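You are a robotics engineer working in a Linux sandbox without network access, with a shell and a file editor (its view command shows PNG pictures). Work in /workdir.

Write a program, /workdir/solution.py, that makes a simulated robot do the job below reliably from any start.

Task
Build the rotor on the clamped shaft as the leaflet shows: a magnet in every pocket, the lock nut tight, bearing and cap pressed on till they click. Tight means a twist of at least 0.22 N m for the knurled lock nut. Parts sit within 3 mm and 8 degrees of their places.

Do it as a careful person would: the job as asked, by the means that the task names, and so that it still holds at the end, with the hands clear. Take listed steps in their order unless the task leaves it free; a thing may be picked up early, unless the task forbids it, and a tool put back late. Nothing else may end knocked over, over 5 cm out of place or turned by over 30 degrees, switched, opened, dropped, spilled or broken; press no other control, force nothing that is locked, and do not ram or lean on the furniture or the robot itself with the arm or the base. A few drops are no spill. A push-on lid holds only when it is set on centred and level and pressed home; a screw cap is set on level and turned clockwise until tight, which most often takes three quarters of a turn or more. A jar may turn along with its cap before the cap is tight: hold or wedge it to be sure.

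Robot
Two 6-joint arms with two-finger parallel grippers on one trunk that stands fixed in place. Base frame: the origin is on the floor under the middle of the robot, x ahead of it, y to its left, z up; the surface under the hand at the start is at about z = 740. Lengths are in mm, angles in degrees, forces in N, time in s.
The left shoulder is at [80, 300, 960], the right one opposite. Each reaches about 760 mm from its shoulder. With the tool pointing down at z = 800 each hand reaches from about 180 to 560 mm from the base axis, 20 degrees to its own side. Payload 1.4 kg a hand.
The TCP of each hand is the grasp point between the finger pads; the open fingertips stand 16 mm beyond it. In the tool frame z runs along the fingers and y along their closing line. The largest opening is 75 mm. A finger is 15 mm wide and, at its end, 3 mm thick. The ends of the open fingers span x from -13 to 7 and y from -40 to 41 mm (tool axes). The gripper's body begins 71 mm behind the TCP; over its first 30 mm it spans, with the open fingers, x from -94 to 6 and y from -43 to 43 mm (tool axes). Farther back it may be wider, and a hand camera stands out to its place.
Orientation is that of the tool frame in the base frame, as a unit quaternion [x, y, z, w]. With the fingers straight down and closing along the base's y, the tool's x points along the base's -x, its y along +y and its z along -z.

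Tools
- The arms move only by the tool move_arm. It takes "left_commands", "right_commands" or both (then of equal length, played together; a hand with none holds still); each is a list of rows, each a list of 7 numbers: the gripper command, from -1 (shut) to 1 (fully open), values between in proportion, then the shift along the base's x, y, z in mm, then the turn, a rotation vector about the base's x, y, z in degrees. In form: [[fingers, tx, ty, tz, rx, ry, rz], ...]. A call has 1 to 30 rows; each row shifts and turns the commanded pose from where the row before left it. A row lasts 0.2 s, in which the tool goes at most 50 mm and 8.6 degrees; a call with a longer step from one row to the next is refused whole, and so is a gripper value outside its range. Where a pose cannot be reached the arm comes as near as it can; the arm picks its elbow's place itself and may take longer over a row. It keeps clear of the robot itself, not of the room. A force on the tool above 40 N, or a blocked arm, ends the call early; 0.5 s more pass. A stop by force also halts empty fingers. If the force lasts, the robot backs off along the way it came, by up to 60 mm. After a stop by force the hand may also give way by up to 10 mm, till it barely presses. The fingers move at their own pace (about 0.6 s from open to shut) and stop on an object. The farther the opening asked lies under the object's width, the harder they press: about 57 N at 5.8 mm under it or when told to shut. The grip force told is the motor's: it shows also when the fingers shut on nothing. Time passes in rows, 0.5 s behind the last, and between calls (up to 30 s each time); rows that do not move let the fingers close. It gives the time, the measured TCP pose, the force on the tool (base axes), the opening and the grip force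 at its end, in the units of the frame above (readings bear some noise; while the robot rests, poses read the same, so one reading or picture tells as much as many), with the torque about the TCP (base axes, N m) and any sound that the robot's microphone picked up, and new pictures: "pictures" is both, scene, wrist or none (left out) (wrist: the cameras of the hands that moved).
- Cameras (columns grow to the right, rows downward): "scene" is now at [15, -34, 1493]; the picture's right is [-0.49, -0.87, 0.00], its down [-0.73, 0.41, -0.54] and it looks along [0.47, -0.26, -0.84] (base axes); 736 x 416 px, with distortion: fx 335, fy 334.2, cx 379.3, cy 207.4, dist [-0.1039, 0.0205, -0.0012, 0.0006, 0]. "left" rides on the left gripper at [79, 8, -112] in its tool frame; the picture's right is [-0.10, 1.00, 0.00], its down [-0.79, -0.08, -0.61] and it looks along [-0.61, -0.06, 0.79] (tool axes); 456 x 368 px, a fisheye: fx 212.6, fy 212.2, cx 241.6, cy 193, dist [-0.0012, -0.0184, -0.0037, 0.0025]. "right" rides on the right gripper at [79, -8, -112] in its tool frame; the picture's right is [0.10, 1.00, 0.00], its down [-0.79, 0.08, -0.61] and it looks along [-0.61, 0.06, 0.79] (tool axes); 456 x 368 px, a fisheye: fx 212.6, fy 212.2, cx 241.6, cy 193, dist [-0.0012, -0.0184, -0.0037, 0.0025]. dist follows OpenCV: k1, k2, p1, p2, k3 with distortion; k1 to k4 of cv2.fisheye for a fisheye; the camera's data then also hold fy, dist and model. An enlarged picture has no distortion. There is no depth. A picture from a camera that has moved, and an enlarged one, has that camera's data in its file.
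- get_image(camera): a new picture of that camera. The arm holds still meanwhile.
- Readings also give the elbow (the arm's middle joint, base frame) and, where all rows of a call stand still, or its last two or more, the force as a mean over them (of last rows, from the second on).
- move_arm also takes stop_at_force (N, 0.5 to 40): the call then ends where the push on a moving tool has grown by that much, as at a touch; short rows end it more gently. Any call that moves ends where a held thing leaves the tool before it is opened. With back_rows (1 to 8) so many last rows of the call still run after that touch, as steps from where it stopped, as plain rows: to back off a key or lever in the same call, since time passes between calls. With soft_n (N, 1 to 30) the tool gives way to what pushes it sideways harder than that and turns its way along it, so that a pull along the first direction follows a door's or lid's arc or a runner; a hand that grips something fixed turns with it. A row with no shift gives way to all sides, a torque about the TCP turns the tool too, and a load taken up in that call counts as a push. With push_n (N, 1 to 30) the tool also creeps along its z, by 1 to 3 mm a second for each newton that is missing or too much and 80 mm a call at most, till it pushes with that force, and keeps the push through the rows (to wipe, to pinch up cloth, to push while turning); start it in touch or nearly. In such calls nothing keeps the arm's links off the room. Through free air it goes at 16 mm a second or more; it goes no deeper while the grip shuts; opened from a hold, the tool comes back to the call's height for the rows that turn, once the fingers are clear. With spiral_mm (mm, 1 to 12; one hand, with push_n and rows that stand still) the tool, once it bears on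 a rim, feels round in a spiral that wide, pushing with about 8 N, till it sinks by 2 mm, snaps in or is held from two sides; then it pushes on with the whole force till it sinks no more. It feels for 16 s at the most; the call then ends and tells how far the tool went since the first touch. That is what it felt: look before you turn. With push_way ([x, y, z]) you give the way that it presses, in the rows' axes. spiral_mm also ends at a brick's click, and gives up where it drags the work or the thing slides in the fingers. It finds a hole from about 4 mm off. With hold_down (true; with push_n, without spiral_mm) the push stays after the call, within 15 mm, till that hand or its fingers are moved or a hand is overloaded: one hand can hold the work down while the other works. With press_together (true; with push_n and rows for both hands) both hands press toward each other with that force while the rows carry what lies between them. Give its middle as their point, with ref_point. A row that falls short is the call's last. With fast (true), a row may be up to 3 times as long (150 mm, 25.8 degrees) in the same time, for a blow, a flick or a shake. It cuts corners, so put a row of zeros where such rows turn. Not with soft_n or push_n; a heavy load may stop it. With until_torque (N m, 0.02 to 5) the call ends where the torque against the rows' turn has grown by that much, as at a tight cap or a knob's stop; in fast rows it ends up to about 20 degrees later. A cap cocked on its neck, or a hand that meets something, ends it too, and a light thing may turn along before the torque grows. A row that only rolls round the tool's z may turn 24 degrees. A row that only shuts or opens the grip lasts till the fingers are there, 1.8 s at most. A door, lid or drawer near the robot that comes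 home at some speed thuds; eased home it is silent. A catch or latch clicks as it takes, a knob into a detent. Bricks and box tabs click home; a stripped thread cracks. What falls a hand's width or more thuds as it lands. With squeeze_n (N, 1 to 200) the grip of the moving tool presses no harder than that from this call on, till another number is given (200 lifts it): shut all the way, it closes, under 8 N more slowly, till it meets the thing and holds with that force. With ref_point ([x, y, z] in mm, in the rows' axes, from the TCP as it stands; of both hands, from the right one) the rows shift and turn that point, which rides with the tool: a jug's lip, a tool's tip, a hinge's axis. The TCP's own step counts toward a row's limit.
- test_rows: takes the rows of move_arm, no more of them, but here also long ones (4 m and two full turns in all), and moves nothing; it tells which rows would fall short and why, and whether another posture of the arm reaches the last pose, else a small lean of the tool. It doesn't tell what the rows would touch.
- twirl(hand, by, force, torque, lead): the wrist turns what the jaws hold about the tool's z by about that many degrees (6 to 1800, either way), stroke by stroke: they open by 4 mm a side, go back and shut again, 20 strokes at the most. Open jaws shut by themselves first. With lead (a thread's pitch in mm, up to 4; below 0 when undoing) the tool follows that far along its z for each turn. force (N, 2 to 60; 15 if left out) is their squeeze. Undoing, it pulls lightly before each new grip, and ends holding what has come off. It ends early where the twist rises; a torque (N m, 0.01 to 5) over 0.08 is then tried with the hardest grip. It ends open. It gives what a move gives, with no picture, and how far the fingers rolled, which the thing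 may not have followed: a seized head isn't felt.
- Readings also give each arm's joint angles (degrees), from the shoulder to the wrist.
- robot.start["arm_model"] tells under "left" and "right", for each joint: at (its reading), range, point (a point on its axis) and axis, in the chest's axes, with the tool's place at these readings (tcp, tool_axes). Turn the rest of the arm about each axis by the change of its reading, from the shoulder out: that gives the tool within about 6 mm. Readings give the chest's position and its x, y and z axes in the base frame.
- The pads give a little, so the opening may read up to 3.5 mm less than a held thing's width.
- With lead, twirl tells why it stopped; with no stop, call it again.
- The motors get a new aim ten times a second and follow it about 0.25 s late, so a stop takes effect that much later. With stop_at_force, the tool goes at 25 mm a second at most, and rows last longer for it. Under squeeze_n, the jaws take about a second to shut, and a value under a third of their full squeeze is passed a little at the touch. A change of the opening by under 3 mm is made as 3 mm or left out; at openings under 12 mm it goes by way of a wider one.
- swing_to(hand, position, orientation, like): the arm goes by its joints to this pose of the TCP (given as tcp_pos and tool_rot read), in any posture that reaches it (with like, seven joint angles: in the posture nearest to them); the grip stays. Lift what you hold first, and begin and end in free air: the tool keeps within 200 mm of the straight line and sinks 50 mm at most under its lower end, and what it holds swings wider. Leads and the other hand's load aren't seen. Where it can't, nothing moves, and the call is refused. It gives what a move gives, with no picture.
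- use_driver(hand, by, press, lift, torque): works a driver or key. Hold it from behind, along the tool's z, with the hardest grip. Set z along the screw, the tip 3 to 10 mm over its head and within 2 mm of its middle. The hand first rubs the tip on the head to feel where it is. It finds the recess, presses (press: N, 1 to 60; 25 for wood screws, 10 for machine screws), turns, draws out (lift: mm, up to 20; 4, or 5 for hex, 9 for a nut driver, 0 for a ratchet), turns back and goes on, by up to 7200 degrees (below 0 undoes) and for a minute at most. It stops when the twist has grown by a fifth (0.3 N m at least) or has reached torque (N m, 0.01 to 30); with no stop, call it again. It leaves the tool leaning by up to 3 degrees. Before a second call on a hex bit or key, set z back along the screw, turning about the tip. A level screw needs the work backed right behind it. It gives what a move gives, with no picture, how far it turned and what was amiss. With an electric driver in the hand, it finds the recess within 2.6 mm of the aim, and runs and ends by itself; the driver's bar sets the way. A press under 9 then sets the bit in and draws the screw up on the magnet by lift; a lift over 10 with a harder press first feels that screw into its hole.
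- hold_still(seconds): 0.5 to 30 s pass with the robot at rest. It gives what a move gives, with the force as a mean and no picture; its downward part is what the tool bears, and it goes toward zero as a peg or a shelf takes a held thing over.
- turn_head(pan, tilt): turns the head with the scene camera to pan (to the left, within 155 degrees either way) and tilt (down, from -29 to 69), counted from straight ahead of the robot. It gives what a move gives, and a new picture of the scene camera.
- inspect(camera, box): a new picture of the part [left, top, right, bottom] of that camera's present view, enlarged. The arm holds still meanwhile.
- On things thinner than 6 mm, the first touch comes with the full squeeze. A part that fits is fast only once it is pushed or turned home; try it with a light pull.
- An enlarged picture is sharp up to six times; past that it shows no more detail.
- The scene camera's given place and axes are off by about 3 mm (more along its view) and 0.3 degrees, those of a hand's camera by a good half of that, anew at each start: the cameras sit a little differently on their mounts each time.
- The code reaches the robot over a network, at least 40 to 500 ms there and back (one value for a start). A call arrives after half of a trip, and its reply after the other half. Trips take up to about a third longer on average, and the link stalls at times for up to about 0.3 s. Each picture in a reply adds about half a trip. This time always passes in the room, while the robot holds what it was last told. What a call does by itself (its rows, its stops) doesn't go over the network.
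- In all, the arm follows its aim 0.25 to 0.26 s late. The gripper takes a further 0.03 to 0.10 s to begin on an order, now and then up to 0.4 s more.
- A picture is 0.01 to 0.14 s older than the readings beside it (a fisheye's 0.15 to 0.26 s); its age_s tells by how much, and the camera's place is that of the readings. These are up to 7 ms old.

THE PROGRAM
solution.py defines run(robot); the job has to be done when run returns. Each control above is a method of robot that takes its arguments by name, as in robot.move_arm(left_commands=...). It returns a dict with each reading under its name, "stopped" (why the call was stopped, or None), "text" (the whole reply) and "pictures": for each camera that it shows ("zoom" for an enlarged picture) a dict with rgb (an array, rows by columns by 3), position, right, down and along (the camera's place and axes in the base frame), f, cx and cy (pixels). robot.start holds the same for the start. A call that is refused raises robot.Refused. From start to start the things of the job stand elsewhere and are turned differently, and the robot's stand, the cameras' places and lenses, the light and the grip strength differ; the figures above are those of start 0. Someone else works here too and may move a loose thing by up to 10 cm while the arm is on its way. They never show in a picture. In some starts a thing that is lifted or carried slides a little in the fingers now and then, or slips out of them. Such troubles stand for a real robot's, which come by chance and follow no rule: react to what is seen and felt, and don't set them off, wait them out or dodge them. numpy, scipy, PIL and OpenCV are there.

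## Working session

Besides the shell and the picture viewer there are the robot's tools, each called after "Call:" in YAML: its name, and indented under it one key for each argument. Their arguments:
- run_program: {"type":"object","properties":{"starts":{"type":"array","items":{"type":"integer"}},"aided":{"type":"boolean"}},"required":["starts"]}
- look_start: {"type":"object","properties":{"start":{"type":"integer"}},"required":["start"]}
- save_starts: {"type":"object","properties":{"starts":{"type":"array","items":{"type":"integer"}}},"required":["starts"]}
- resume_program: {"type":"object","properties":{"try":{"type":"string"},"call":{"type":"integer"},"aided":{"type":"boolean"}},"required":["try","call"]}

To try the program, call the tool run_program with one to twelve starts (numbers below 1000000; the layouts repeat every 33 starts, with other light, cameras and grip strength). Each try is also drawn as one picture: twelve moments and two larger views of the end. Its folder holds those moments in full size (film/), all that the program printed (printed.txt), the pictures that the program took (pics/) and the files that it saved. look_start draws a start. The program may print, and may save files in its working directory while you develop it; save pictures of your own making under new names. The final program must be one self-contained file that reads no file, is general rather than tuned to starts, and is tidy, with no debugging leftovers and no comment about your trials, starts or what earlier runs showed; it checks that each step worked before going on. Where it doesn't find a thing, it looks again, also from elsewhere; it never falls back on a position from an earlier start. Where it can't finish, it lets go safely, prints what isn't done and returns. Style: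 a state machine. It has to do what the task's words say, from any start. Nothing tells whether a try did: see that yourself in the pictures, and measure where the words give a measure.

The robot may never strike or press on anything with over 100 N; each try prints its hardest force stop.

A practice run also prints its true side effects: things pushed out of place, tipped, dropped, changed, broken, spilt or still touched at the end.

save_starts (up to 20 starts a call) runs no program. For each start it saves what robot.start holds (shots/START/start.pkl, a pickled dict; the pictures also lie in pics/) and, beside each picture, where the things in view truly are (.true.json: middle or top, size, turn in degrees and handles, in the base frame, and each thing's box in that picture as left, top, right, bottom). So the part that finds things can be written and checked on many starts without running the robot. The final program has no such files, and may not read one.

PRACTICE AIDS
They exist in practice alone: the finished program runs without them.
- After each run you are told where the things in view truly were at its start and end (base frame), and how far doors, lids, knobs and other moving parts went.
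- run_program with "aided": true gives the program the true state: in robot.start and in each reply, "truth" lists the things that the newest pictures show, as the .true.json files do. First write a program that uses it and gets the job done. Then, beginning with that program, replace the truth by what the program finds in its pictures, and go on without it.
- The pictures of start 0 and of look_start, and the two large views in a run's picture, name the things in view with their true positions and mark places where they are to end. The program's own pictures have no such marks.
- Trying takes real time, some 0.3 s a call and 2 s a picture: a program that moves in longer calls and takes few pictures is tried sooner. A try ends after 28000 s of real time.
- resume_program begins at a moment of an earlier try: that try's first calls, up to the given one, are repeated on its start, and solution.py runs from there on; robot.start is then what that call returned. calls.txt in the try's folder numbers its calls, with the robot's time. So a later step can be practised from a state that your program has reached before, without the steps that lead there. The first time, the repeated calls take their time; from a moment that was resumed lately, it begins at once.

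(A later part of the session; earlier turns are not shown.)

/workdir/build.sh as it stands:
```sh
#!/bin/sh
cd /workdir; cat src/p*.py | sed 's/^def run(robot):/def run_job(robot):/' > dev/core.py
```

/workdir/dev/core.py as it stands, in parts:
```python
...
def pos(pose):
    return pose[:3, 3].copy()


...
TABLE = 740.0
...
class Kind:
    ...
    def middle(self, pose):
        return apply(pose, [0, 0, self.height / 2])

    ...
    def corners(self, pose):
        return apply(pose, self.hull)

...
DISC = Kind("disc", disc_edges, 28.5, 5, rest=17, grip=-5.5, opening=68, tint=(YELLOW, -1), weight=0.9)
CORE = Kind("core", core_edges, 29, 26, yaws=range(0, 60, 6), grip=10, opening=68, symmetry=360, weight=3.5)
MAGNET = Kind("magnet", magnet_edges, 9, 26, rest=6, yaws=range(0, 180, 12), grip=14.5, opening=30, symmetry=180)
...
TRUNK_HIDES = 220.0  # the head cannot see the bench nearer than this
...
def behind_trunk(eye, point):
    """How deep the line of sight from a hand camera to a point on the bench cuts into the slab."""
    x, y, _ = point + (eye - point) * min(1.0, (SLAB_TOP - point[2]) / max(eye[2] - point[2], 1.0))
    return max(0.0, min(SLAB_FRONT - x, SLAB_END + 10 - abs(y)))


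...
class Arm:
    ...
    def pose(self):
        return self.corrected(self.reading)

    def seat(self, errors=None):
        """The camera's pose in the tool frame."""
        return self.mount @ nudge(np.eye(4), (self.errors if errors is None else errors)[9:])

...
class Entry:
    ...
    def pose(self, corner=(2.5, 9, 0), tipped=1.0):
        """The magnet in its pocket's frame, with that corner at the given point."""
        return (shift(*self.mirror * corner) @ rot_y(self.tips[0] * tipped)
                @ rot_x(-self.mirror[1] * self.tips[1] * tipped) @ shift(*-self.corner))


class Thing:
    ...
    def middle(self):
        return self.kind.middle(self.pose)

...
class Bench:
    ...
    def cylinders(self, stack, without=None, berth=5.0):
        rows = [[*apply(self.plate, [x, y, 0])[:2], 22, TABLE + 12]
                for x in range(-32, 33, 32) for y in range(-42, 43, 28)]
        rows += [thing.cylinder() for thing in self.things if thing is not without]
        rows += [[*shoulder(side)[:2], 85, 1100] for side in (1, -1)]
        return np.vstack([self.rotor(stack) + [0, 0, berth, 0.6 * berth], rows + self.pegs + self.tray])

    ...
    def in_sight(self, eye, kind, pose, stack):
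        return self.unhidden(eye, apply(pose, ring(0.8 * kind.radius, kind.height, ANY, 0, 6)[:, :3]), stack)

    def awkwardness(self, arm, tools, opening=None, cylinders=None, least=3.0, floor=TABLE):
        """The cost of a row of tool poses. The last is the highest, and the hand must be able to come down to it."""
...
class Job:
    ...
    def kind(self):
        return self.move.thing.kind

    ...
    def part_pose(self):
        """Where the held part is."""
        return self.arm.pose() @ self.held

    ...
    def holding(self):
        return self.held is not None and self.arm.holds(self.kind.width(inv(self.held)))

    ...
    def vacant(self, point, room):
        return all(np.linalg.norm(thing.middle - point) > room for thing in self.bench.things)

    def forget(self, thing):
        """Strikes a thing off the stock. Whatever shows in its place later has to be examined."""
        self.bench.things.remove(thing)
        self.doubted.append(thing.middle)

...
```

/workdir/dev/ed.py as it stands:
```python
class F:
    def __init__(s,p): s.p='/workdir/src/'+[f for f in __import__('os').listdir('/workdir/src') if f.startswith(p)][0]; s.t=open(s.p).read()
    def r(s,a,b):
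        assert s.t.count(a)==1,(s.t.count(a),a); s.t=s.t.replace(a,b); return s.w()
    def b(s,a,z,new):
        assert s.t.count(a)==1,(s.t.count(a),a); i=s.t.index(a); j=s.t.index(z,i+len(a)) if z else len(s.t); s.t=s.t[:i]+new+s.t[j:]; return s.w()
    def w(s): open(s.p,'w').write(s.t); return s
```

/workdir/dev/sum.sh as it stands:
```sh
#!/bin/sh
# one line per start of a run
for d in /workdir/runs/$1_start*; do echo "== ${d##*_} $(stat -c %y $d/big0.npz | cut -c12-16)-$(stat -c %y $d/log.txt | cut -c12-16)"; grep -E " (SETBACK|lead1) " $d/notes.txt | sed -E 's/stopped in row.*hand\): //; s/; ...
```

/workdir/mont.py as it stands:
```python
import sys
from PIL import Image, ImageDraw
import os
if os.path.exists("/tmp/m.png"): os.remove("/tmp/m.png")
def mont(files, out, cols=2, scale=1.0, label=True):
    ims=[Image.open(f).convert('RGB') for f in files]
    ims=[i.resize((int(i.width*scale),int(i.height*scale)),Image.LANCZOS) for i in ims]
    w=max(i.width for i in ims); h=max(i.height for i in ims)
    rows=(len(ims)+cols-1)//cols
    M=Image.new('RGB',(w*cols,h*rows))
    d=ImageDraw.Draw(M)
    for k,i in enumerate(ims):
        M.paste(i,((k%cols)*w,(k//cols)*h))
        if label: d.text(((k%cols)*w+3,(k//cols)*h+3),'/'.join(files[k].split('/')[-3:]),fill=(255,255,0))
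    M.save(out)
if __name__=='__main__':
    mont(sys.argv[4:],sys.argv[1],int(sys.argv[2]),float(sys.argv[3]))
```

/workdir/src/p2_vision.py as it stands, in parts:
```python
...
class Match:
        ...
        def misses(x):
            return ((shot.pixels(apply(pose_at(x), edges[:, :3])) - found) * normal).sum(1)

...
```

View /tmp/m.png

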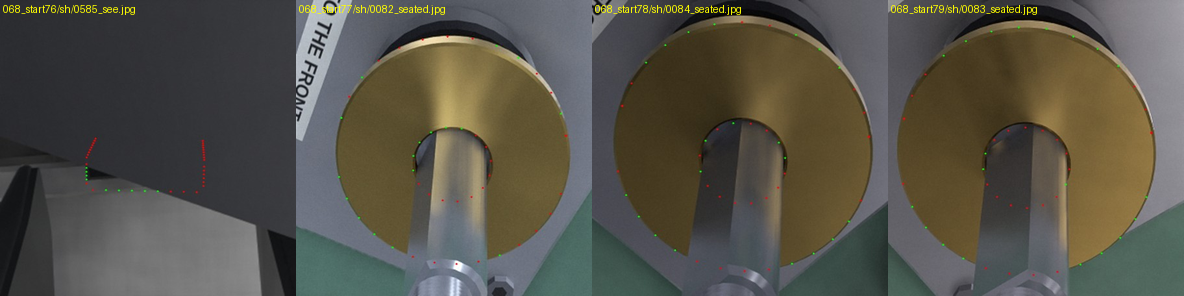

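```bash
cd /workdir/dev; grep -n "TRUNK_HIDES" ../src/*.py | cut -c1-160; cat > /tmp/e4.py <<'E'
import sys; sys.path.insert(0,'/workdir/dev')
from ed import F
f=F('p7')
f.r("self.leads, self.maybes, self.doubted = [], [], []","self.leads, self.maybes, self.doubted, self.gaps = [], [], [], []")
f.r('''        """Strikes a thing off the stock. Whatever shows in its place later has to be examined."""
        self.bench.things.remove(thing)
        self.doubted.append(thing.middle)
''','''        """Strikes a thing off the stock. It leaves a gap, and whatever shows there later has to be examined."""
        self.bench.things.remove(thing)
        self.doubted.append(thing.middle)
        self.gaps = [gap for gap in self.gaps if np.linalg.norm(gap - thing.middle) > 20] + [thing.middle]
''')
f.r("""            points += [at for at in self.doubted[::-1] if at[0] < TRUNK_HIDES][:2]
""","""            points += [gap for gap in self.gaps if gap[0] < TRUNK_HIDES and self.vacant(gap, 15)]
""")
f.r("""        self.bench.misses.pop()
        return self.carry
""","""        if self.holding():
            self.bench.misses.pop()
            self.gaps.pop()
        return self.carry
""")
f.r('''        """Corrects a thing's pose by the hand camera. Under the least share of its edges, it is taken to be gone."""
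''','''        """Corrects a thing's pose by the hand camera. With too few edges in a free view, it is taken to be gone."""
''')
f.r("""        if match.share < least:
            self.forget(thing)
""","""        if match.share < least and not any(behind_trunk(pos(shot.pose), at) for at in kind.corners(thing.pose)):
            self.forget(thing)
""")
f.r("""        if place.kind in (DISC, CORE) and (match.share < 0.45 or abs(match.pose[2, 3] - seat[2, 3]) > 3.2):
""","""        least = {DISC: 0.33, CORE: 0.45}.get(place.kind)
        if least and (match.share < least or abs(match.pose[2, 3] - seat[2, 3]) > 3.2):
""")
f.r("""                self.lost_at, self.held, arm.load = self.kind.middle(self.part_pose()), None, 0.0
""","""                self.lost_at, self.held, arm.load = self.kind.middle(self.part_pose()), None, 0.0
                self.gaps.append(np.r_[self.lost_at[:2], TABLE + 8])
""")
f=F('p6')
f.r("""            if (np.isfinite(self.awkwardness(arm, views, MAGNET.opening, self.cylinders(self.stack), 6.0))
                    and self.in_sight(pos(views[-1] @ arm.mount), MAGNET, thing.pose, self.stack)):
""","""            eye = pos(views[-1] @ arm.mount)
            if (np.isfinite(self.awkwardness(arm, views, MAGNET.opening, self.cylinders(self.stack), 6.0))
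                    and self.in_sight(eye, MAGNET, thing.pose, self.stack) and not behind_trunk(eye, thing.middle)):
""")
E
python /tmp/e4.py; cd ..; ./build.sh;  w(){ awk -v a=$2 -v b=$3 '$1>=a && $1<=b' runs/068_start$1/notes.txt | cut -c1-130; echo; }; w 76 575 579; w 109 640 660 | grep -v ==;  grep -E "^(64[7-9]|65[0-3]) " runs/068_start109/log.txt | cut -c1-170; w 77 790 812 | grep -v ==; grep -E "^(79[5-9]|80[0-3]) " runs/068_start77/log.txt | cut -c1-170
```

```text
../src/p4_head.py:3:TRUNK_HIDES = 220.0  # the head cannot see the bench nearer than this
../src/p4_head.py:82:        corners[:, 0] = np.maximum(corners[:, 0], TRUNK_HIDES)
../src/p7_job.py:172:            points += [at for at in self.doubted[::-1] if at[0] < TRUNK_HIDES][:2]
576 core 0.91 [1.1 0.1 0.1 y2.5 t0.1,-0.2]
576 rim 0 1.00
576 == place_done 7
577 == choose 6
577 plan magnet 8.45 left [3.4 0.0 32.2 y180.0 t-19.6,0.0] [186.9 399.9 746.0 y24.3 t-0.0,0.0] 4 False
577 == approach 6

641 held 0.98 [0.0 -1.2 0.1 y-0.0 t-0.6,-0.5]
641 carry 0.00 None 60
644 held 1.00 [-0.2 -0.4 0.1 y0.0 t-0.0,0.0]
645 plate 0.50 [0.7 -0.7 0.6 y0.2 t-0.0,-0.1]
646 seated core 0.83 [0.0 -0.2 0.0 y-1.3 t0.0,-0.0]
652 SETBACK something is in the way of the left hand
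656 held 1.00 [0.1 -0.0 0.0 y-0.0 t1.2,1.8]
656 carry 0.00 None 20
659 held 0.98 [-0.1 -0.1 0.0 y-0.0 t-0.0,-0.0]
660 plate 0.52 [-0.1 -0.6 1.0 y0.1 t-0.0,-0.1]

647 t1260 move_ l n2 g-1.00 [-1.7, -1.1, -8.6, -0.2, 0.2, 0.1]  p[446.9, 342.6, 897.4] F[-0.5, -0.4, 0.4] T[0.03, 0.04, 0.01] w56.2 
648 t1261 move_ l n2 g-1.00 [-0.3, -0.1, -17.5, -0.1, 0.2, 0.2]  p[446.4, 342.6, 879.6] F[0.2, -0.3, -0.4] T[0.0, 0.02, 0.0] w56.2 
649 t1262 move_ l n2 g-1.00 [0.3, -0.0, -11.8, 0.1, 0.2, 0.0]  p[447.4, 342.5, 870.8] F[0.4, 0.3, 1.8] T[0.03, 0.08, -0.04] w56.2 
650 t1263 move_ l n2 g-1.00 [-0.5, 0.1, -10.4, 0.1, 0.2, -0.2]  p[447.6, 341.8, 869.1] F[-3.0, -1.8, 5.5] T[0.09, 0.07, 0.03] w56.2 
651 t1264 move_ l n2 g-1.00 [-0.7, 0.6, -7.5, 0.5, 0.4, -0.2]  p[448.4, 340.8, 869.0] F[-2.7, -0.1, 6.7] T[0.1, 0.02, 0.01] w56.2 
652 t1265 move_ l n2 g-1.00 [-1.5, 1.4, -7.3, 0.5, 0.4, -0.2]  p[448.6, 341.1, 867.5] F[-1.1, 0.1, 9.6] T[0.16, 0.13, -0.01] w56.2 
653 t1266 move_ l n2 g-1.00 [5.0, -3.2, 31.4, -1.7, -2.0, 0.5]  p[448.1, 341.1, 871.6] F[-1.0, -0.2, -1.9] T[0.0, -0.02, 0.01] w56.2 
796 stroke 17 25 869.68 False
802 SETBACK the grip on the nut missed

795 t1350 move_ r n1 g-1.00 [0.0, 0.0, 0.0, 0.0, 0.0, 0.0]  p[406.8, -131.3, 871.9] F[-1.1, 0.3, 1.9] T[-0.01, 0.01, 0.0] w29.9 
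796 t1356 move_ r n24 g-1.00 [-7.6, 5.2, -5.6, 0.0, 2.4, -119.9] {'until_torque': 0.35} p[401.5, -126.3, 871.3] F[-0.7, -0.6, 1.7] T[-0.26, 0.21, -0.01] w29.9 
797 t1356 move_ r n1 g-1.00 [4.2, 0.5, 11.7, 0.8, -0.4, 0.6]  p[402.1, -127.2, 871.7] F[-1.7, -1.0, -3.6] T[0.04, -0.16, 0.01] w29.9 
798 t1358 move_ r n1 g0.17 [0.0, 0.0, 0.0, 0.0, 0.0, 0.0]  p[403.3, -126.6, 873.4] F[-0.7, -1.4, 0.4] T[0.01, -0.02, 0.02] w43.9 
799 t1363 move_ r n25 g0.17 [7.2, -5.0, -1.0, -2.3, -1.8, 119.3]  p[413.8, -132.3, 876.7] F[-1.5, -1.4, 0.4] T[0.0, 0.01, -0.01] w43.9 
800 t1364 move_ r n2 g0.17 [0.0, 0.0, 0.0, 0.0, 0.0, 0.0]  p[413.8, -132.3, 876.8] F[-1.1, 0.2, 1.6] T[-0.05, 0.03, 0.0] w43.9 
801 t1365 move_ r n2 g0.17 [-4.2, 0.7, -5.1, 0.2, 0.3, 0.1]  p[413.2, -131.3, 876.5] F[1.1, -1.4, 3.7] T[0.0, 0.11, 0.03] w43.9 
802 t1366 move_ r n1 g-1.00 [0.0, 0.0, 0.0, 0.0, 0.0, 0.0]  p[406.5, -129.8, 876.2] F[-1.8, -1.0, 6.2] T[0.06, -0.03, -0.04] w11.2 
803 t1367 move_ r n1 g-1.00 [2.0, 0.8, 11.0, 0.7, 0.4, -0.4]  p[407.2, -130.8, 877.2] F[0.2, 2.4, -3.8] T[-0.09, 0.03, -0.08] w11.2 
```

Call:
run_program:
  starts: [76,142,175,99,100,101,102,113]

```text
start 76: the program ran to its end; ended at 3111 s after 1617 calls; force stops 0; side effects: none; picture: runs/069_start76/film.png
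truly, at the start (base frame, mm): balance disc middle [653.0, 262.0, 759.0], turned -44.0 degrees; rotor core middle [580.0, 215.0, 758.0], turned -132.0 degrees; magnet block middle [200.0, 355.0, 759.0], turned -66.0 degrees; magnet block middle [219.0, 313.0, 759.0], turned -66.0 degrees; magnet block middle [213.0, 462.0, 759.0], turned -66.0 degrees; magnet block middle [231.0, 420.0, 759.0], turned -66.0 degrees; balance disc middle [721.0, 196.0, 759.0], turned -44.0 degrees; rotor core middle [454.0, 120.0, 753.0], turned 85.0 degrees; magnet block middle [250.0, 378.0, 759.0], turned -66.0 degrees; magnet block middle [269.0, 336.0, 759.0], turned -66.0 degrees; magnet block middle [263.0, 484.0, 759.0], turned -66.0 degrees; magnet block middle [282.0, 442.0, 759.0], turned -66.0 degrees; magnet block middle [300.0, 400.0, 759.0], turned -66.0 degrees; magnet block middle [319.0, 358.0, 759.0], turned -66.0 degrees; knurled lock nut middle [541.0, 395.0, 746.0], turned -25.0 degrees; red-sealed bearing middle [350.0, 244.0, 744.0], turned -97.0 degrees
truly, at the end (base frame, mm): balance disc middle [450.0, 336.0, 843.0], turned -151.0 degrees; rotor core middle [449.0, 336.0, 802.0], turned -44.0 degrees; magnet block middle [442.0, 357.0, 827.0], turned 15.0 degrees; magnet block middle [433.0, 320.0, 827.0], turned -45.0 degrees; magnet block middle [455.0, 314.0, 802.0], turned -164.0 degrees; magnet block middle [443.0, 357.0, 802.0], turned 15.0 degrees; balance disc middle [449.0, 336.0, 786.0], turned -107.0 degrees; rotor core middle [449.0, 336.0, 828.0], turned -43.0 degrees; magnet block middle [464.0, 352.0, 802.0], turned -44.0 degrees; magnet block middle [470.0, 331.0, 802.0], turned -104.0 degrees; magnet block middle [464.0, 352.0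, 827.0], turned -43.0 degrees; magnet block middle [470.0, 331.0, 827.0], turned -105.0 degrees; magnet block middle [427.0, 341.0, 802.0], turned 76.0 degrees; magnet block middle [434.0, 319.0, 802.0], turned -43.0 degrees; knurled lock nut middle [449.0, 336.0, 852.0], turned -57.0 degrees; red-sealed bearing middle [449.0, 336.0, 866.0], turned 168.0 degrees
left 0 setbacks 0

start 142: the program ran to its end; ended at 3368 s after 1458 calls; force stops 0; side effects: none; picture: runs/069_start142/film.png
truly, at the start (base frame, mm): balance disc middle [653.0, 262.0, 759.0], turned -44.0 degrees; rotor core middle [580.0, 215.0, 758.0], turned -132.0 degrees; magnet block middle [200.0, 355.0, 759.0], turned -66.0 degrees; magnet block middle [219.0, 313.0, 759.0], turned -66.0 degrees; magnet block middle [213.0, 462.0, 759.0], turned -66.0 degrees; magnet block middle [231.0, 420.0, 759.0], turned -66.0 degrees; balance disc middle [721.0, 196.0, 759.0], turned -44.0 degrees; rotor core middle [454.0, 120.0, 753.0], turned 85.0 degrees; magnet block middle [250.0, 378.0, 759.0], turned -66.0 degrees; magnet block middle [269.0, 336.0, 759.0], turned -66.0 degrees; magnet block middle [263.0, 484.0, 759.0], turned -66.0 degrees; magnet block middle [282.0, 442.0, 759.0], turned -66.0 degrees; magnet block middle [300.0, 400.0, 759.0], turned -66.0 degrees; magnet block middle [319.0, 358.0, 759.0], turned -66.0 degrees; knurled lock nut middle [541.0, 395.0, 746.0], turned -25.0 degrees; red-sealed bearing middle [350.0, 244.0, 744.0], turned -97.0 degrees
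truly, at the end (base frame, mm): balance disc middle [653.0, 262.0, 759.0], turned -44.0 degrees; rotor core middle [449.0, 336.0, 802.0], turned -40.0 degrees; magnet block middle [426.0, 340.0, 802.0], turned 79.0 degrees; magnet block middle [428.0, 343.0, 828.0], turned -107.0 degrees; magnet block middle [432.0, 321.0, 828.0], turned 133.0 degrees; magnet block middle [441.0, 357.0, 802.0], turned 20.0 degrees; balance disc middle [449.0, 336.0, 787.0], turned -115.0 degrees; rotor core middle [449.0, 336.0, 828.0], turned -47.0 degrees; magnet block middle [463.0, 353.0, 802.0], turned -41.0 degrees; magnet block middle [465.0, 351.0, 828.0], turned -46.0 degrees; magnet block middle [454.0, 314.0, 828.0], turned -167.0 degrees; magnet block middle [470.0, 330.0, 828.0], turned -106.0 degrees; magnet block middle [471.0, 332.0, 802.0], turned -101.0 degrees; magnet block middle [456.0, 315.0, 802.0], turned -159.0 degrees; knurled lock nut middle [541.0, 395.0, 746.0], turned -25.0 degrees; red-sealed bearing middle [350.0, 244.0, 744.0], turned -97.0 degrees
left 5 setbacks 10

start 175: the program ran to its end; ended at 2006 s after 982 calls; force stops 0; side effects: none; picture: runs/069_start175/film.png
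truly, at the start (base frame, mm): balance disc middle [653.0, 262.0, 759.0], turned -44.0 degrees; rotor core middle [580.0, 215.0, 758.0], turned -132.0 degrees; magnet block middle [200.0, 355.0, 759.0], turned -66.0 degrees; magnet block middle [219.0, 313.0, 759.0], turned -66.0 degrees; magnet block middle [213.0, 462.0, 759.0], turned -66.0 degrees; magnet block middle [231.0, 420.0, 759.0], turned -66.0 degrees; balance disc middle [721.0, 196.0, 759.0], turned -44.0 degrees; rotor core middle [454.0, 120.0, 753.0], turned 85.0 degrees; magnet block middle [250.0, 378.0, 759.0], turned -66.0 degrees; magnet block middle [269.0, 336.0, 759.0], turned -66.0 degrees; magnet block middle [263.0, 484.0, 759.0], turned -66.0 degrees; magnet block middle [282.0, 442.0, 759.0], turned -66.0 degrees; magnet block middle [300.0, 400.0, 759.0], turned -66.0 degrees; magnet block middle [319.0, 358.0, 759.0], turned -66.0 degrees; knurled lock nut middle [541.0, 395.0, 746.0], turned -25.0 degrees; red-sealed bearing middle [350.0, 244.0, 744.0], turned -97.0 degrees
truly, at the end (base frame, mm): balance disc middle [449.0, 336.0, 843.0], turned -149.0 degrees; rotor core middle [449.0, 336.0, 802.0], turned -46.0 degrees; magnet block middle [442.0, 357.0, 827.0], turned 16.0 degrees; magnet block middle [433.0, 319.0, 827.0], turned -44.0 degrees; magnet block middle [443.0, 357.0, 802.0], turned 14.0 degrees; magnet block middle [454.0, 314.0, 802.0], turned -167.0 degrees; balance disc middle [449.0, 336.0, 786.0], turned -108.0 degrees; rotor core middle [449.0, 336.0, 828.0], turned -42.0 degrees; magnet block middle [464.0, 351.0, 802.0], turned -46.0 degrees; magnet block middle [455.0, 314.0, 827.0], turned -164.0 degrees; magnet block middle [470.0, 329.0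, 802.0], turned -106.0 degrees; magnet block middle [464.0, 352.0, 827.0], turned -44.0 degrees; magnet block middle [427.0, 342.0, 802.0], turned -106.0 degrees; magnet block middle [470.0, 330.0, 827.0], turned -104.0 degrees; knurled lock nut middle [449.0, 336.0, 852.0], turned -77.0 degrees; red-sealed bearing middle [449.0, 336.0, 866.0], turned -162.0 degrees
left 0 setbacks 0

start 99: the program ran to its end; ended at 2088 s after 959 calls; force stops 0; side effects: none; picture: runs/069_start99/film.png
truly, at the start (base frame, mm): balance disc middle [652.0, -313.0, 759.0], turned -107.0 degrees; rotor core middle [558.0, 27.0, 753.0], turned -82.0 degrees; magnet block middle [341.0, 199.0, 759.0], turned -82.0 degrees; magnet block middle [348.0, 153.0, 759.0], turned -82.0 degrees; magnet block middle [354.0, 108.0, 759.0], turned -82.0 degrees; magnet block middle [361.0, 62.0, 759.0], turned -82.0 degrees; magnet block middle [395.0, 207.0, 759.0], turned -82.0 degrees; magnet block middle [402.0, 161.0, 759.0], turned -82.0 degrees; balance disc middle [625.0, -404.0, 759.0], turned -107.0 degrees; rotor core middle [614.0, -528.0, 758.0], turned -132.0 degrees; magnet block middle [409.0, 116.0, 759.0], turned -82.0 degrees; magnet block middle [415.0, 70.0, 759.0], turned -82.0 degrees; magnet block middle [450.0, 215.0, 759.0], turned -82.0 degrees; magnet block middle [456.0, 169.0, 759.0], turned -82.0 degrees; magnet block middle [463.0, 124.0, 759.0], turned -82.0 degrees; magnet block middle [470.0, 78.0, 759.0], turned -82.0 degrees
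truly, at the end (base frame, mm): balance disc middle [505.0, -80.0, 786.0], turned -114.0 degrees; rotor core middle [505.0, -80.0, 802.0], turned -87.0 degrees; magnet block middle [517.0, -99.0, 802.0], turned -146.0 degrees; magnet block middle [495.0, -100.0, 802.0], turned -27.0 degrees; magnet block middle [494.0, -99.0, 827.0], turned -29.0 degrees; magnet block middle [483.0, -80.0, 827.0], turned -89.0 degrees; magnet block middle [516.0, -60.0, 827.0], turned -29.0 degrees; magnet block middle [528.0, -79.0, 827.0], turned -89.0 degrees; balance disc middle [505.0, -80.0, 843.0], turned -117.0 degrees; rotor core middle [505.0, -80.0, 828.0], turned -89.0 degrees; magnet block middle [515.0, -60.0, 802.0], turned -26.0 degrees; magnet block middle [517.0, -99.0, 827.0], turned -149.0 degrees; magnet block middle [482.0, -81.0, 802.0], turned -87.0 degrees; magnet block middle [493.0, -61.0, 802.0], turned -147.0 degrees; magnet block middle [494.0, -61.0, 827.0], turned -150.0 degrees; magnet block middle [527.0, -79.0, 802.0], turned -87.0 degrees
left 0 setbacks 0

start 100: the program ran to its end; ended at 1855 s after 962 calls; force stops 0; side effects: none; picture: runs/069_start100/film.png
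truly, at the start (base frame, mm): balance disc middle [495.0, -304.0, 759.0], turned -88.0 degrees; rotor core middle [244.0, -306.0, 753.0], turned -48.0 degrees; magnet block middle [397.0, 166.0, 759.0], turned -82.0 degrees; magnet block middle [403.0, 120.0, 759.0], turned -82.0 degrees; magnet block middle [409.0, 75.0, 759.0], turned -82.0 degrees; magnet block middle [415.0, 29.0, 759.0], turned -82.0 degrees; magnet block middle [451.0, 173.0, 759.0], turned -82.0 degrees; magnet block middle [457.0, 127.0, 759.0], turned -82.0 degrees; balance disc middle [498.0, -399.0, 759.0], turned -88.0 degrees; rotor core middle [365.0, -306.0, 757.0], turned -72.0 degrees; magnet block middle [463.0, 82.0, 759.0], turned -82.0 degrees; magnet block middle [469.0, 36.0, 759.0], turned -82.0 degrees; magnet block middle [506.0, 180.0, 759.0], turned -82.0 degrees; magnet block middle [512.0, 135.0, 759.0], turned -82.0 degrees; magnet block middle [518.0, 89.0, 759.0], turned -82.0 degrees; magnet block middle [524.0, 44.0, 759.0], turned -82.0 degrees
truly, at the end (base frame, mm): balance disc middle [405.0, -130.0, 786.0], turned -119.0 degrees; rotor core middle [405.0, -130.0, 802.0], turned -92.0 degrees; magnet block middle [394.0, -150.0, 827.0], turned -29.0 degrees; magnet block middle [427.0, -130.0, 828.0], turned -89.0 degrees; magnet block middle [427.0, -131.0, 802.0], turned -92.0 degrees; magnet block middle [415.0, -150.0, 802.0], turned -152.0 degrees; magnet block middle [417.0, -111.0, 802.0], turned 147.0 degrees; magnet block middle [383.0, -129.0, 802.0], turned -92.0 degrees; balance disc middle [405.0, -130.0, 843.0], turned -148.0 degrees; rotor core middle [405.0, -130.0, 828.0], turned -88.0 degrees; magnet block middle [393.0, -149.0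, 802.0], turned -33.0 degrees; magnet block middle [416.0, -149.0, 827.0], turned -150.0 degrees; magnet block middle [382.0, -131.0, 827.0], turned -89.0 degrees; magnet block middle [395.0, -110.0, 802.0], turned -152.0 degrees; magnet block middle [416.0, -111.0, 827.0], turned -29.0 degrees; knurled lock nut middle [405.0, -130.0, 852.0], turned -19.0 degrees
left 0 setbacks 0

start 101: the program ran to its end; ended at 2345 s after 1005 calls; force stops 0; side effects: none; picture: runs/069_start101/film.png
truly, at the start (base frame, mm): balance disc middle [521.0, -217.0, 759.0], turned -90.0 degrees; rotor core middle [263.0, -183.0, 753.0], turned -12.0 degrees; magnet block middle [489.0, 313.0, 759.0], turned -118.0 degrees; magnet block middle [468.0, 272.0, 759.0], turned -118.0 degrees; magnet block middle [447.0, 231.0, 759.0], turned -118.0 degrees; magnet block middle [425.0, 190.0, 759.0], turned -118.0 degrees; magnet block middle [538.0, 287.0, 759.0], turned -118.0 degrees; magnet block middle [517.0, 246.0, 759.0], turned -118.0 degrees; balance disc middle [521.0, -312.0, 759.0], turned -90.0 degrees; rotor core middle [627.0, -414.0, 753.0], turned 53.0 degrees; magnet block middle [495.0, 206.0, 759.0], turned -118.0 degrees; magnet block middle [474.0, 165.0, 759.0], turned -118.0 degrees; magnet block middle [587.0, 262.0, 759.0], turned -118.0 degrees; magnet block middle [565.0, 221.0, 759.0], turned -118.0 degrees; magnet block middle [544.0, 180.0, 759.0], turned -118.0 degrees; magnet block middle [523.0, 139.0, 759.0], turned -118.0 degrees
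truly, at the end (base frame, mm): balance disc middle [455.0, -30.0, 843.0], turned -30.0 degrees; rotor core middle [455.0, -30.0, 828.0], turned -91.0 degrees; magnet block middle [467.0, -11.0, 827.0], turned 149.0 degrees; magnet block middle [433.0, -29.0, 802.0], turned -93.0 degrees; magnet block middle [467.0, -11.0, 802.0], turned 147.0 degrees; magnet block middle [477.0, -32.0, 802.0], turned -92.0 degrees; magnet block middle [443.0, -49.0, 802.0], turned 146.0 degrees; magnet block middle [465.0, -50.0, 802.0], turned 27.0 degrees; balance disc middle [455.0, -30.0, 786.0], turned -12.0 degrees; rotor core middle [455.0, -30.0, 802.0], turned -93.0 degrees; magnet block middle [444.0, -49.0, 827.0], turned 149.0 degrees; magnet block middle [466.0, -50.0, 827.0], turned -151.0 degrees; magnet block middle [444.0, -10.0, 827.0], turned -151.0 degrees; magnet block middle [433.0, -30.0, 827.0], turned -91.0 degrees; knurled lock nut middle [455.0, -30.0, 852.0], turned 177.0 degrees; red-sealed bearing middle [455.0, -30.0, 866.0], turned 38.0 degrees
left 0 setbacks 0

start 102: the program ran to its end; ended at 1984 s after 953 calls; force stops 0; side effects: none; picture: runs/069_start102/film.png
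truly, at the start (base frame, mm): balance disc middle [521.0, -317.0, 759.0], turned -90.0 degrees; rotor core middle [260.0, -381.0, 753.0], turned -82.0 degrees; magnet block middle [347.0, 132.0, 759.0], turned -112.0 degrees; magnet block middle [330.0, 89.0, 759.0], turned -112.0 degrees; magnet block middle [313.0, 46.0, 759.0], turned -112.0 degrees; magnet block middle [295.0, 4.0, 759.0], turned -112.0 degrees; magnet block middle [398.0, 111.0, 759.0], turned -112.0 degrees; magnet block middle [381.0, 68.0, 759.0], turned -112.0 degrees; balance disc middle [521.0, -412.0, 759.0], turned -90.0 degrees; rotor core middle [706.0, -489.0, 753.0], turned 143.0 degrees; magnet block middle [364.0, 26.0, 759.0], turned -112.0 degrees; magnet block middle [346.0, -17.0, 759.0], turned -112.0 degrees; magnet block middle [449.0, 91.0, 759.0], turned -112.0 degrees; magnet block middle [432.0, 48.0, 759.0], turned -112.0 degrees; magnet block middle [415.0, 5.0, 759.0], turned -112.0 degrees; magnet block middle [397.0, -38.0, 759.0], turned -112.0 degrees
truly, at the end (base frame, mm): balance disc middle [455.0, -130.0, 786.0], turned -130.0 degrees; rotor core middle [455.0, -130.0, 802.0], turned -92.0 degrees; magnet block middle [432.0, -129.0, 802.0], turned -91.0 degrees; magnet block middle [443.0, -111.0, 827.0], turned 31.0 degrees; magnet block middle [477.0, -131.0, 802.0], turned -91.0 degrees; magnet block middle [444.0, -150.0, 827.0], turned -30.0 degrees; magnet block middle [444.0, -150.0, 802.0], turned -32.0 degrees; magnet block middle [465.0, -150.0, 802.0], turned -152.0 degrees; balance disc middle [455.0, -130.0, 843.0], turned 90.0 degrees; rotor core middle [455.0, -130.0, 828.0], turned -89.0 degrees; magnet block middle [467.0, -111.0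, 802.0], turned -31.0 degrees; magnet block middle [477.0, -130.0, 827.0], turned -89.0 degrees; magnet block middle [433.0, -131.0, 827.0], turned -89.0 degrees; magnet block middle [466.0, -149.0, 827.0], turned -150.0 degrees; magnet block middle [466.0, -111.0, 827.0], turned -29.0 degrees; magnet block middle [445.0, -110.0, 802.0], turned 28.0 degrees
left 0 setbacks 0

start 113: the program ran to its end; ended at 1881 s after 1006 calls; force stops 0; side effects: none; picture: runs/069_start113/film.png
truly, at the start (base frame, mm): balance disc middle [474.0, -272.0, 759.0], turned -103.0 degrees; rotor core middle [535.0, -18.0, 753.0], turned 0.0 degrees; magnet block middle [333.0, 241.0, 759.0], turned -70.0 degrees; magnet block middle [349.0, 198.0, 759.0], turned -70.0 degrees; magnet block middle [365.0, 155.0, 759.0], turned -70.0 degrees; magnet block middle [380.0, 112.0, 759.0], turned -70.0 degrees; magnet block middle [385.0, 260.0, 759.0], turned -70.0 degrees; magnet block middle [401.0, 217.0, 759.0], turned -70.0 degrees; balance disc middle [452.0, -364.0, 759.0], turned -103.0 degrees; rotor core middle [313.0, -73.0, 753.0], turned -149.0 degrees; magnet block middle [416.0, 174.0, 759.0], turned -70.0 degrees; magnet block middle [432.0, 130.0, 759.0], turned -70.0 degrees; magnet block middle [437.0, 279.0, 759.0], turned -70.0 degrees; magnet block middle [452.0, 236.0, 759.0], turned -70.0 degrees; magnet block middle [468.0, 193.0, 759.0], turned -70.0 degrees; magnet block middle [484.0, 149.0, 759.0], turned -70.0 degrees
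truly, at the end (base frame, mm): balance disc middle [455.0, -30.0, 786.0], turned -87.0 degrees; rotor core middle [455.0, -30.0, 802.0], turned -93.0 degrees; magnet block middle [433.0, -29.0, 802.0], turned -94.0 degrees; magnet block middle [443.0, -49.0, 802.0], turned -34.0 degrees; magnet block middle [467.0, -12.0, 802.0], turned -34.0 degrees; magnet block middle [477.0, -32.0, 802.0], turned -94.0 degrees; magnet block middle [443.0, -49.0, 827.0], turned -31.0 degrees; magnet block middle [444.0, -10.0, 827.0], turned -151.0 degrees; balance disc middle [455.0, -30.0, 843.0], turned -72.0 degrees; rotor core middle [455.0, -30.0, 828.0], turned -91.0 degrees; magnet block middle [466.0, -50.0, 827.0], turned -151.0 degrees; magnet block middle [465.0, -50.0, 802.0], turned 27.0 degrees; magnet block middle [477.0, -30.0, 827.0], turned 89.0 degrees; magnet block middle [445.0, -10.0, 802.0], turned -153.0 degrees; magnet block middle [433.0, -29.0, 827.0], turned -91.0 degrees; knurled lock nut middle [455.0, -30.0, 852.0], turned -4.0 degrees
left 0 setbacks 0
```

```bash
cd /workdir; dev/sum.sh 069 8
```

```text
== start100 05:41-06:17
== start101 05:41-06:24
292 the left arm was stopped: the held thing left the tool
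316 lead1 magnet 0.94 [252 376 748 y13 t13,-55]
== start102 05:42-06:22
381 the core is not where it was
406 lead1 core 1.00 [221 -86 740 y16 t-0,0]
== start113 05:41-06:18
501 the left arm was stopped: the held thing left the tool
524 lead1 magnet 0.79 [426 193 748 y-164 t54,19]
== start142 05:42-06:36
324 the magnet is not where it was
350 lead1 magnet 0.36 [742 194 739 y-113 t-49,16]
356 lead1 magnet 0.28 [657 247 738 y-92 t0,-31]
363 lead1 magnet 0.29 [454 265 752 y-175 t-13,55]
369 lead1 magnet 0.23 [383 343 745 y-45 t-18,-22]
375 lead1 magnet 0.83 [163 441 747 y24 t0,0]
640 the magnet does not go into its pocket
667 the magnet does not go into its pocket
== start175 05:41-06:24
646 the left arm fell short
== start76 05:41-06:36
296 the left arm was stopped: the held thing left the tool
318 lead1 magnet 0.83 [277 364 749 y57 t33,46]
331 the left arm was stopped: the held thing left the tool
357 lead1 magnet 0.81 [276 358 748 y10 t33,46]
369 the grip on the magnet missed
395 lead1 magnet 0.94 [268 363 749 y36 t33,46]
407 the grip on the magnet missed
432 lead1 magnet 0.91 [270 365 749 y-28 t33,46]
== start99 05:42-06:20
82 the core is not where it was
109 lead1 core 1.00 [639 9 739 y7 t-0,-0]
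```

```bash
cd /workdir; w(){ awk -v a=$2 -v b=$3 '$1>=a && $1<=b' runs/069_start$1/notes.txt | cut -c1-120; echo; }; w 142 596 800 | grep -vE "== |push|lead0|channel|tray|overview" | head -56; awk '$1>800' runs/069_start142/notes.txt | grep -E "SETBACK|plan magnet|lead1 magnet 0.[6-9]" | cut -c1-120 | head -20
```

```text
598 see magnet 0.88 [-4.7 -0.9 0.8 y0.3 t-0.1,-0.1]
603 see magnet 0.75 [-0.8 0.3 0.7 y-0.1 t0.2,0.1]
606 grip 4.00 [0.0 -0.5 -0.8 y0.0 t0.0,0.0] [ 0.5 -0.1  1.2]
609 held 1.00 [-1.2 -1.4 -0.5 y-0.3 t-0.8,-1.2]
609 carry 2.20 0 0
613 held 0.96 [2.0 -5.5 -3.6 y-1.0 t-1.0,-0.5]
614 core 0.86 [1.0 0.8 0.2 y-2.0 t0.0,-0.1]
618 over [0.42 4.39 2.32] 0 left 5 8.56 1
626 held 0.96 [-1.7 -2.8 0.7 y-0.3 t0.0,0.7]
627 core 0.88 [-0.2 -0.7 1.1 y-1.6 t0.0,-0.2]
631 over [1.07 5.98 3.09] 0 left 5 9.21 -1
640 SETBACK the magnet does not go into its pocket
644 held 0.46 [-0.4 4.9 1.6 y-0.2 t-0.1,0.4]
644 carry 5.82 5 180
647 held 0.83 [2.3 5.5 -3.0 y0.8 t0.5,-0.2]
648 core 0.89 [-0.0 -1.9 0.1 y-1.5 t0.1,0.1]
652 over [0.74 5.19 2.89] 5 left 5 9.55 1
657 held 0.71 [-0.5 1.2 1.1 y1.3 t-2.0,-0.9]
658 core 0.89 [1.2 -0.3 0.5 y-1.7 t0.0,0.1]
662 over [0.13 4.69 2.96] 5 left 5 10.13 -1
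667 SETBACK the magnet does not go into its pocket
671 held 0.33 [-1.1 -0.6 0.8 y0.0 t-0.1,-0.2]
677 down [357.4 87.8 737.1 y0.1 t0.2,0.1] 737.09
681 plan magnet 1.64 left [-1.7 0.0 31.9 y180.0 t9.9,0.0] [357.5 87.8 740.0 y0.1 t0.0,0.0] 0 False
683 see magnet 1.00 [-2.2 -13.8 2.0 y-0.3 t0.1,0.4]
688 see magnet 1.00 [-1.7 -0.8 0.2 y-0.3 t-0.0,0.0]
691 grip 16.70 [-1.0 1.0 -0.7 y0.0 t0.0,0.0] [-0.4  0.6  0.5]
694 held 1.00 [0.4 2.4 1.2 y-0.0 t-0.5,-0.4]
694 carry 2.02 0 180
697 held 1.00 [-0.1 0.0 -0.3 y0.2 t-0.2,0.0]
698 core 0.67 [0.1 -1.3 0.4 y-1.6 t0.2,0.0]
702 over [0.49 4.86 1.09] 0 left 18 9.85 1
709 in [0.4 -0.7 -13.4 y-0.1 t-0.1,0.4]
710 open 25.60 [ 0.3 -0.9  0.1] [0.01, -0.01, -0.03]
714 core 0.92 [0.8 0.3 0.5 y-1.4 t0.2,0.0]
714 rim 0 1.00
715 plan magnet 6.39 left [0.0 0.0 31.0 y90.0 t-0.0,-0.0] [222.5 317.1 746.0 y24.0 t-0.0,0.0] 5 False
718 see magnet 0.79 [-3.5 -1.6 -0.3 y0.2 t0.0,-0.1]
723 see magnet 0.82 [-0.9 0.9 0.5 y-0.0 t0.0,0.3]
726 grip 4.00 [-1.7 0.4 -1.2 y0.0 t0.0,0.0] [-0.8  0.3  0.7]
729 held 1.00 [0.4 -0.2 2.0 y-0.3 t0.2,0.8]
729 carry inf 4 0
734 down [358.3 87.7 742.6 y0.4 t-0.2,-0.1] 742.62
738 plan magnet 1.63 left [-1.7 0.0 31.9 y180.0 t9.9,0.0] [358.2 87.6 740.0 y0.4 t-0.0,-0.0] 5 False
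740 see magnet 1.00 [1.1 1.6 1.8 y0.6 t0.0,0.4]
745 see magnet 1.00 [-1.1 0.8 0.3 y0.1 t-0.0,0.0]
748 grip 16.70 [1.2 0.6 0.3 y0.0 t0.0,0.0] [-0.5  0.2  1.5]
751 held 1.00 [-0.4 1.2 -0.2 y-0.1 t0.0,-0.3]
751 carry 1.99 5 180
754 held 1.00 [0.1 0.0 0.2 y-0.0 t0.1,-0.0]
755 core 0.77 [0.1 -0.1 0.5 y-1.3 t0.2,-0.2]
759 over [0.79 5.21 2.53] 5 left 18 10.08 -1
766 in [0.7 0.4 -13.2 y-0.4 t-0.2,-0.7]
767 open 25.60 [-0.2  0.6  0. ] [0.02, 0.02, 0.0]
771 core 0.93 [-0.1 0.1 0.8 y-2.2 t0.1,-0.2]
771 rim 0 1.00
862 plan magnet 6.53 left [-0.0 -8.4 1.6 y-90.0 t0.0,46.9] [193.5 386.5 778.5 y23.5 t-22.8,52.5] None True
875 SETBACK the grip on the magnet missed
901 SETBACK the left arm fell short
974 SETBACK no magnet is to be seen and reached
1060 SETBACK no magnet is to be seen and reached
1139 plan magnet 20.03 left [0.0 4.2 35.2 y90.0 t-0.0,1.8] [183.0 397.2 739.0 y28.0 t15.0,-27.6] None True
1140 SETBACK the magnet cannot be looked at
1220 plan magnet 11.23 left [3.4 0.0 32.2 y180.0 t-19.6,0.0] [187.7 395.3 758.2 y23.7 t0.0,-0.0] 4 False
1231 SETBACK the grip on the magnet missed
1311 SETBACK no magnet is to be seen and reached
1388 SETBACK no magnet is to be seen and reached
1453 SETBACK no magnet is to be seen and reached
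```

```bash
cd /workdir; w(){ awk -v a=$2 -v b=$3 '$1>=a && $1<=b' runs/069_start$1/notes.txt | cut -c1-150; echo; }; w 142 320 324 | grep -v ==; w 142 375 400 | grep -E "plan|see|grip"; w 142 772 900 | grep -E "plan|see|grip|lead1|channel|SETB"; cd runs/069_start142/sh; ls | grep -E "^0(8[0-9][0-9]|77[0-9]|79).*jpg" | tr '\n' ' '
```

```text
320 core 0.85 [2.1 -1.8 -0.1 y6.5 t-0.1,0.1]
320 rim 0 0.94
321 plan magnet 19.01 left [3.4 0.0 32.2 y180.0 t-19.6,0.0] [165.9 443.1 746.0 y24.0 t-0.0,0.0] 0 True
324 see magnet 0.50 [9.6 11.5 0.0 y0.2 t-0.0,-0.0]
324 SETBACK the magnet is not where it was

375 plan magnet 26.07 left [3.4 0.0 32.2 y180.0 t-19.6,0.0] [163.6 441.2 747.0 y24.3 t0.0,0.0] 0 True
377 see magnet 0.77 [-1.0 -0.3 1.0 y-0.2 t-0.0,-0.3]
382 see magnet 0.77 [-1.3 0.6 0.5 y0.1 t-0.0,0.3]
385 grip 16.70 [4.1 0.0 -0.3 y0.0 t0.0,0.0] [0.  0.8 0.6]
398 plan magnet 2.97 left [3.4 -0.0 32.2 y-0.0 t-19.6,0.0] [359.8 88.9 740.0 y-149.9 t-0.0,-0.0] 0 False
400 see magnet 1.00 [-2.7 -1.5 1.7 y0.6 t-0.0,-0.3]
772 plan magnet 9.27 left [3.4 0.0 32.2 y180.0 t-19.6,0.0] [185.1 401.2 746.0 y24.0 t-0.0,0.0] 4 False
775 see magnet 0.44 [-6.2 -0.6 0.0 y5.9 t0.0,-0.0]
775 SETBACK the magnet is not where it was
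799 lead1 magnet 0.33 [737.0 201.7 740.8 y-60.1 t-40.9,-27.2]
805 lead1 magnet 0.32 [656.5 233.8 749.9 y-131.3 t-42.2,38.7]
811 channel 0.36 0.48 [-7.7 2.8 0.7 y-0.0 t-0.0,-0.0] [-11.7 -6.5 0.1 y-0.2 t-0.0,-0.1]
811 lead1 magnet 0.37 [259.9 479.1 757.4 y-161.7 t-25.4,51.1]
817 lead1 magnet 0.42 [454.3 269.9 746.6 y-96.5 t-32.7,6.7]
825 channel 0.39 0.67 [2.0 8.1 -0.2 y-6.7 t-0.0,-0.1] [-3.0 -0.5 -0.1 y-0.0 t0.1,-0.1]
825 lead1 magnet 0.54 [183.1 410.4 778.6 y23.5 t22.8,-52.5]
838 lead1 magnet 0.18 [442.5 397.4 742.0 y-158.1 t-18.3,44.6]
844 lead1 magnet 0.00 None
850 lead1 magnet 0.00 None
856 lead1 magnet 0.00 None
862 lead1 magnet 0.34 [504.3 310.5 747.7 y136.9 t39.6,41.4]
862 plan magnet 6.53 left [-0.0 -8.4 1.6 y-90.0 t0.0,46.9] [193.5 386.5 778.5 y23.5 t-22.8,52.5] None True
866 see magnet 0.43 [-5.1 0.0 -14.3 y-0.0 t0.0,-0.0]
875 grip 0.00 [3.6 -0.5 -3.4 y0.0 t0.0,0.0] [-0.7  0.5 -0.7]
875 SETBACK the grip on the magnet missed
900 lead1 magnet 0.32 [737.0 192.2 738.0 y-168.7 t-49.3,-6.1]
0771_core.jpg 0775_see.jpg 0799_lead0.jpg 0799_lead1.jpg 0805_lead0.jpg 0805_lead1.jpg 0811_lead0.jpg 0811_lead1.jpg 0817_lead0.jpg 0817_lead1.jpg 0825_lead0.jpg 0825_lead1.jpg 0831_behind.jpg 0838_lead0.jpg 0838_lead1.jpg 0844_lead0.jpg 0844_lead1.jpg 0850_lead0.jpg 0850_lead1.jpg 0856_lead0.jpg 0856_lead1.jpg 0862_lead0.jpg 0862_lead1.jpg 0866_see.jpg 0890_overview.jpg 
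```

```bash
cd /workdir/runs/069_start142/sh; python /workdir/mont.py /tmp/m.png 4 0.68 0324_see.jpg 0775_see.jpg 0825_lead0.jpg 0825_lead1.jpg
```

```text
(no output)
```

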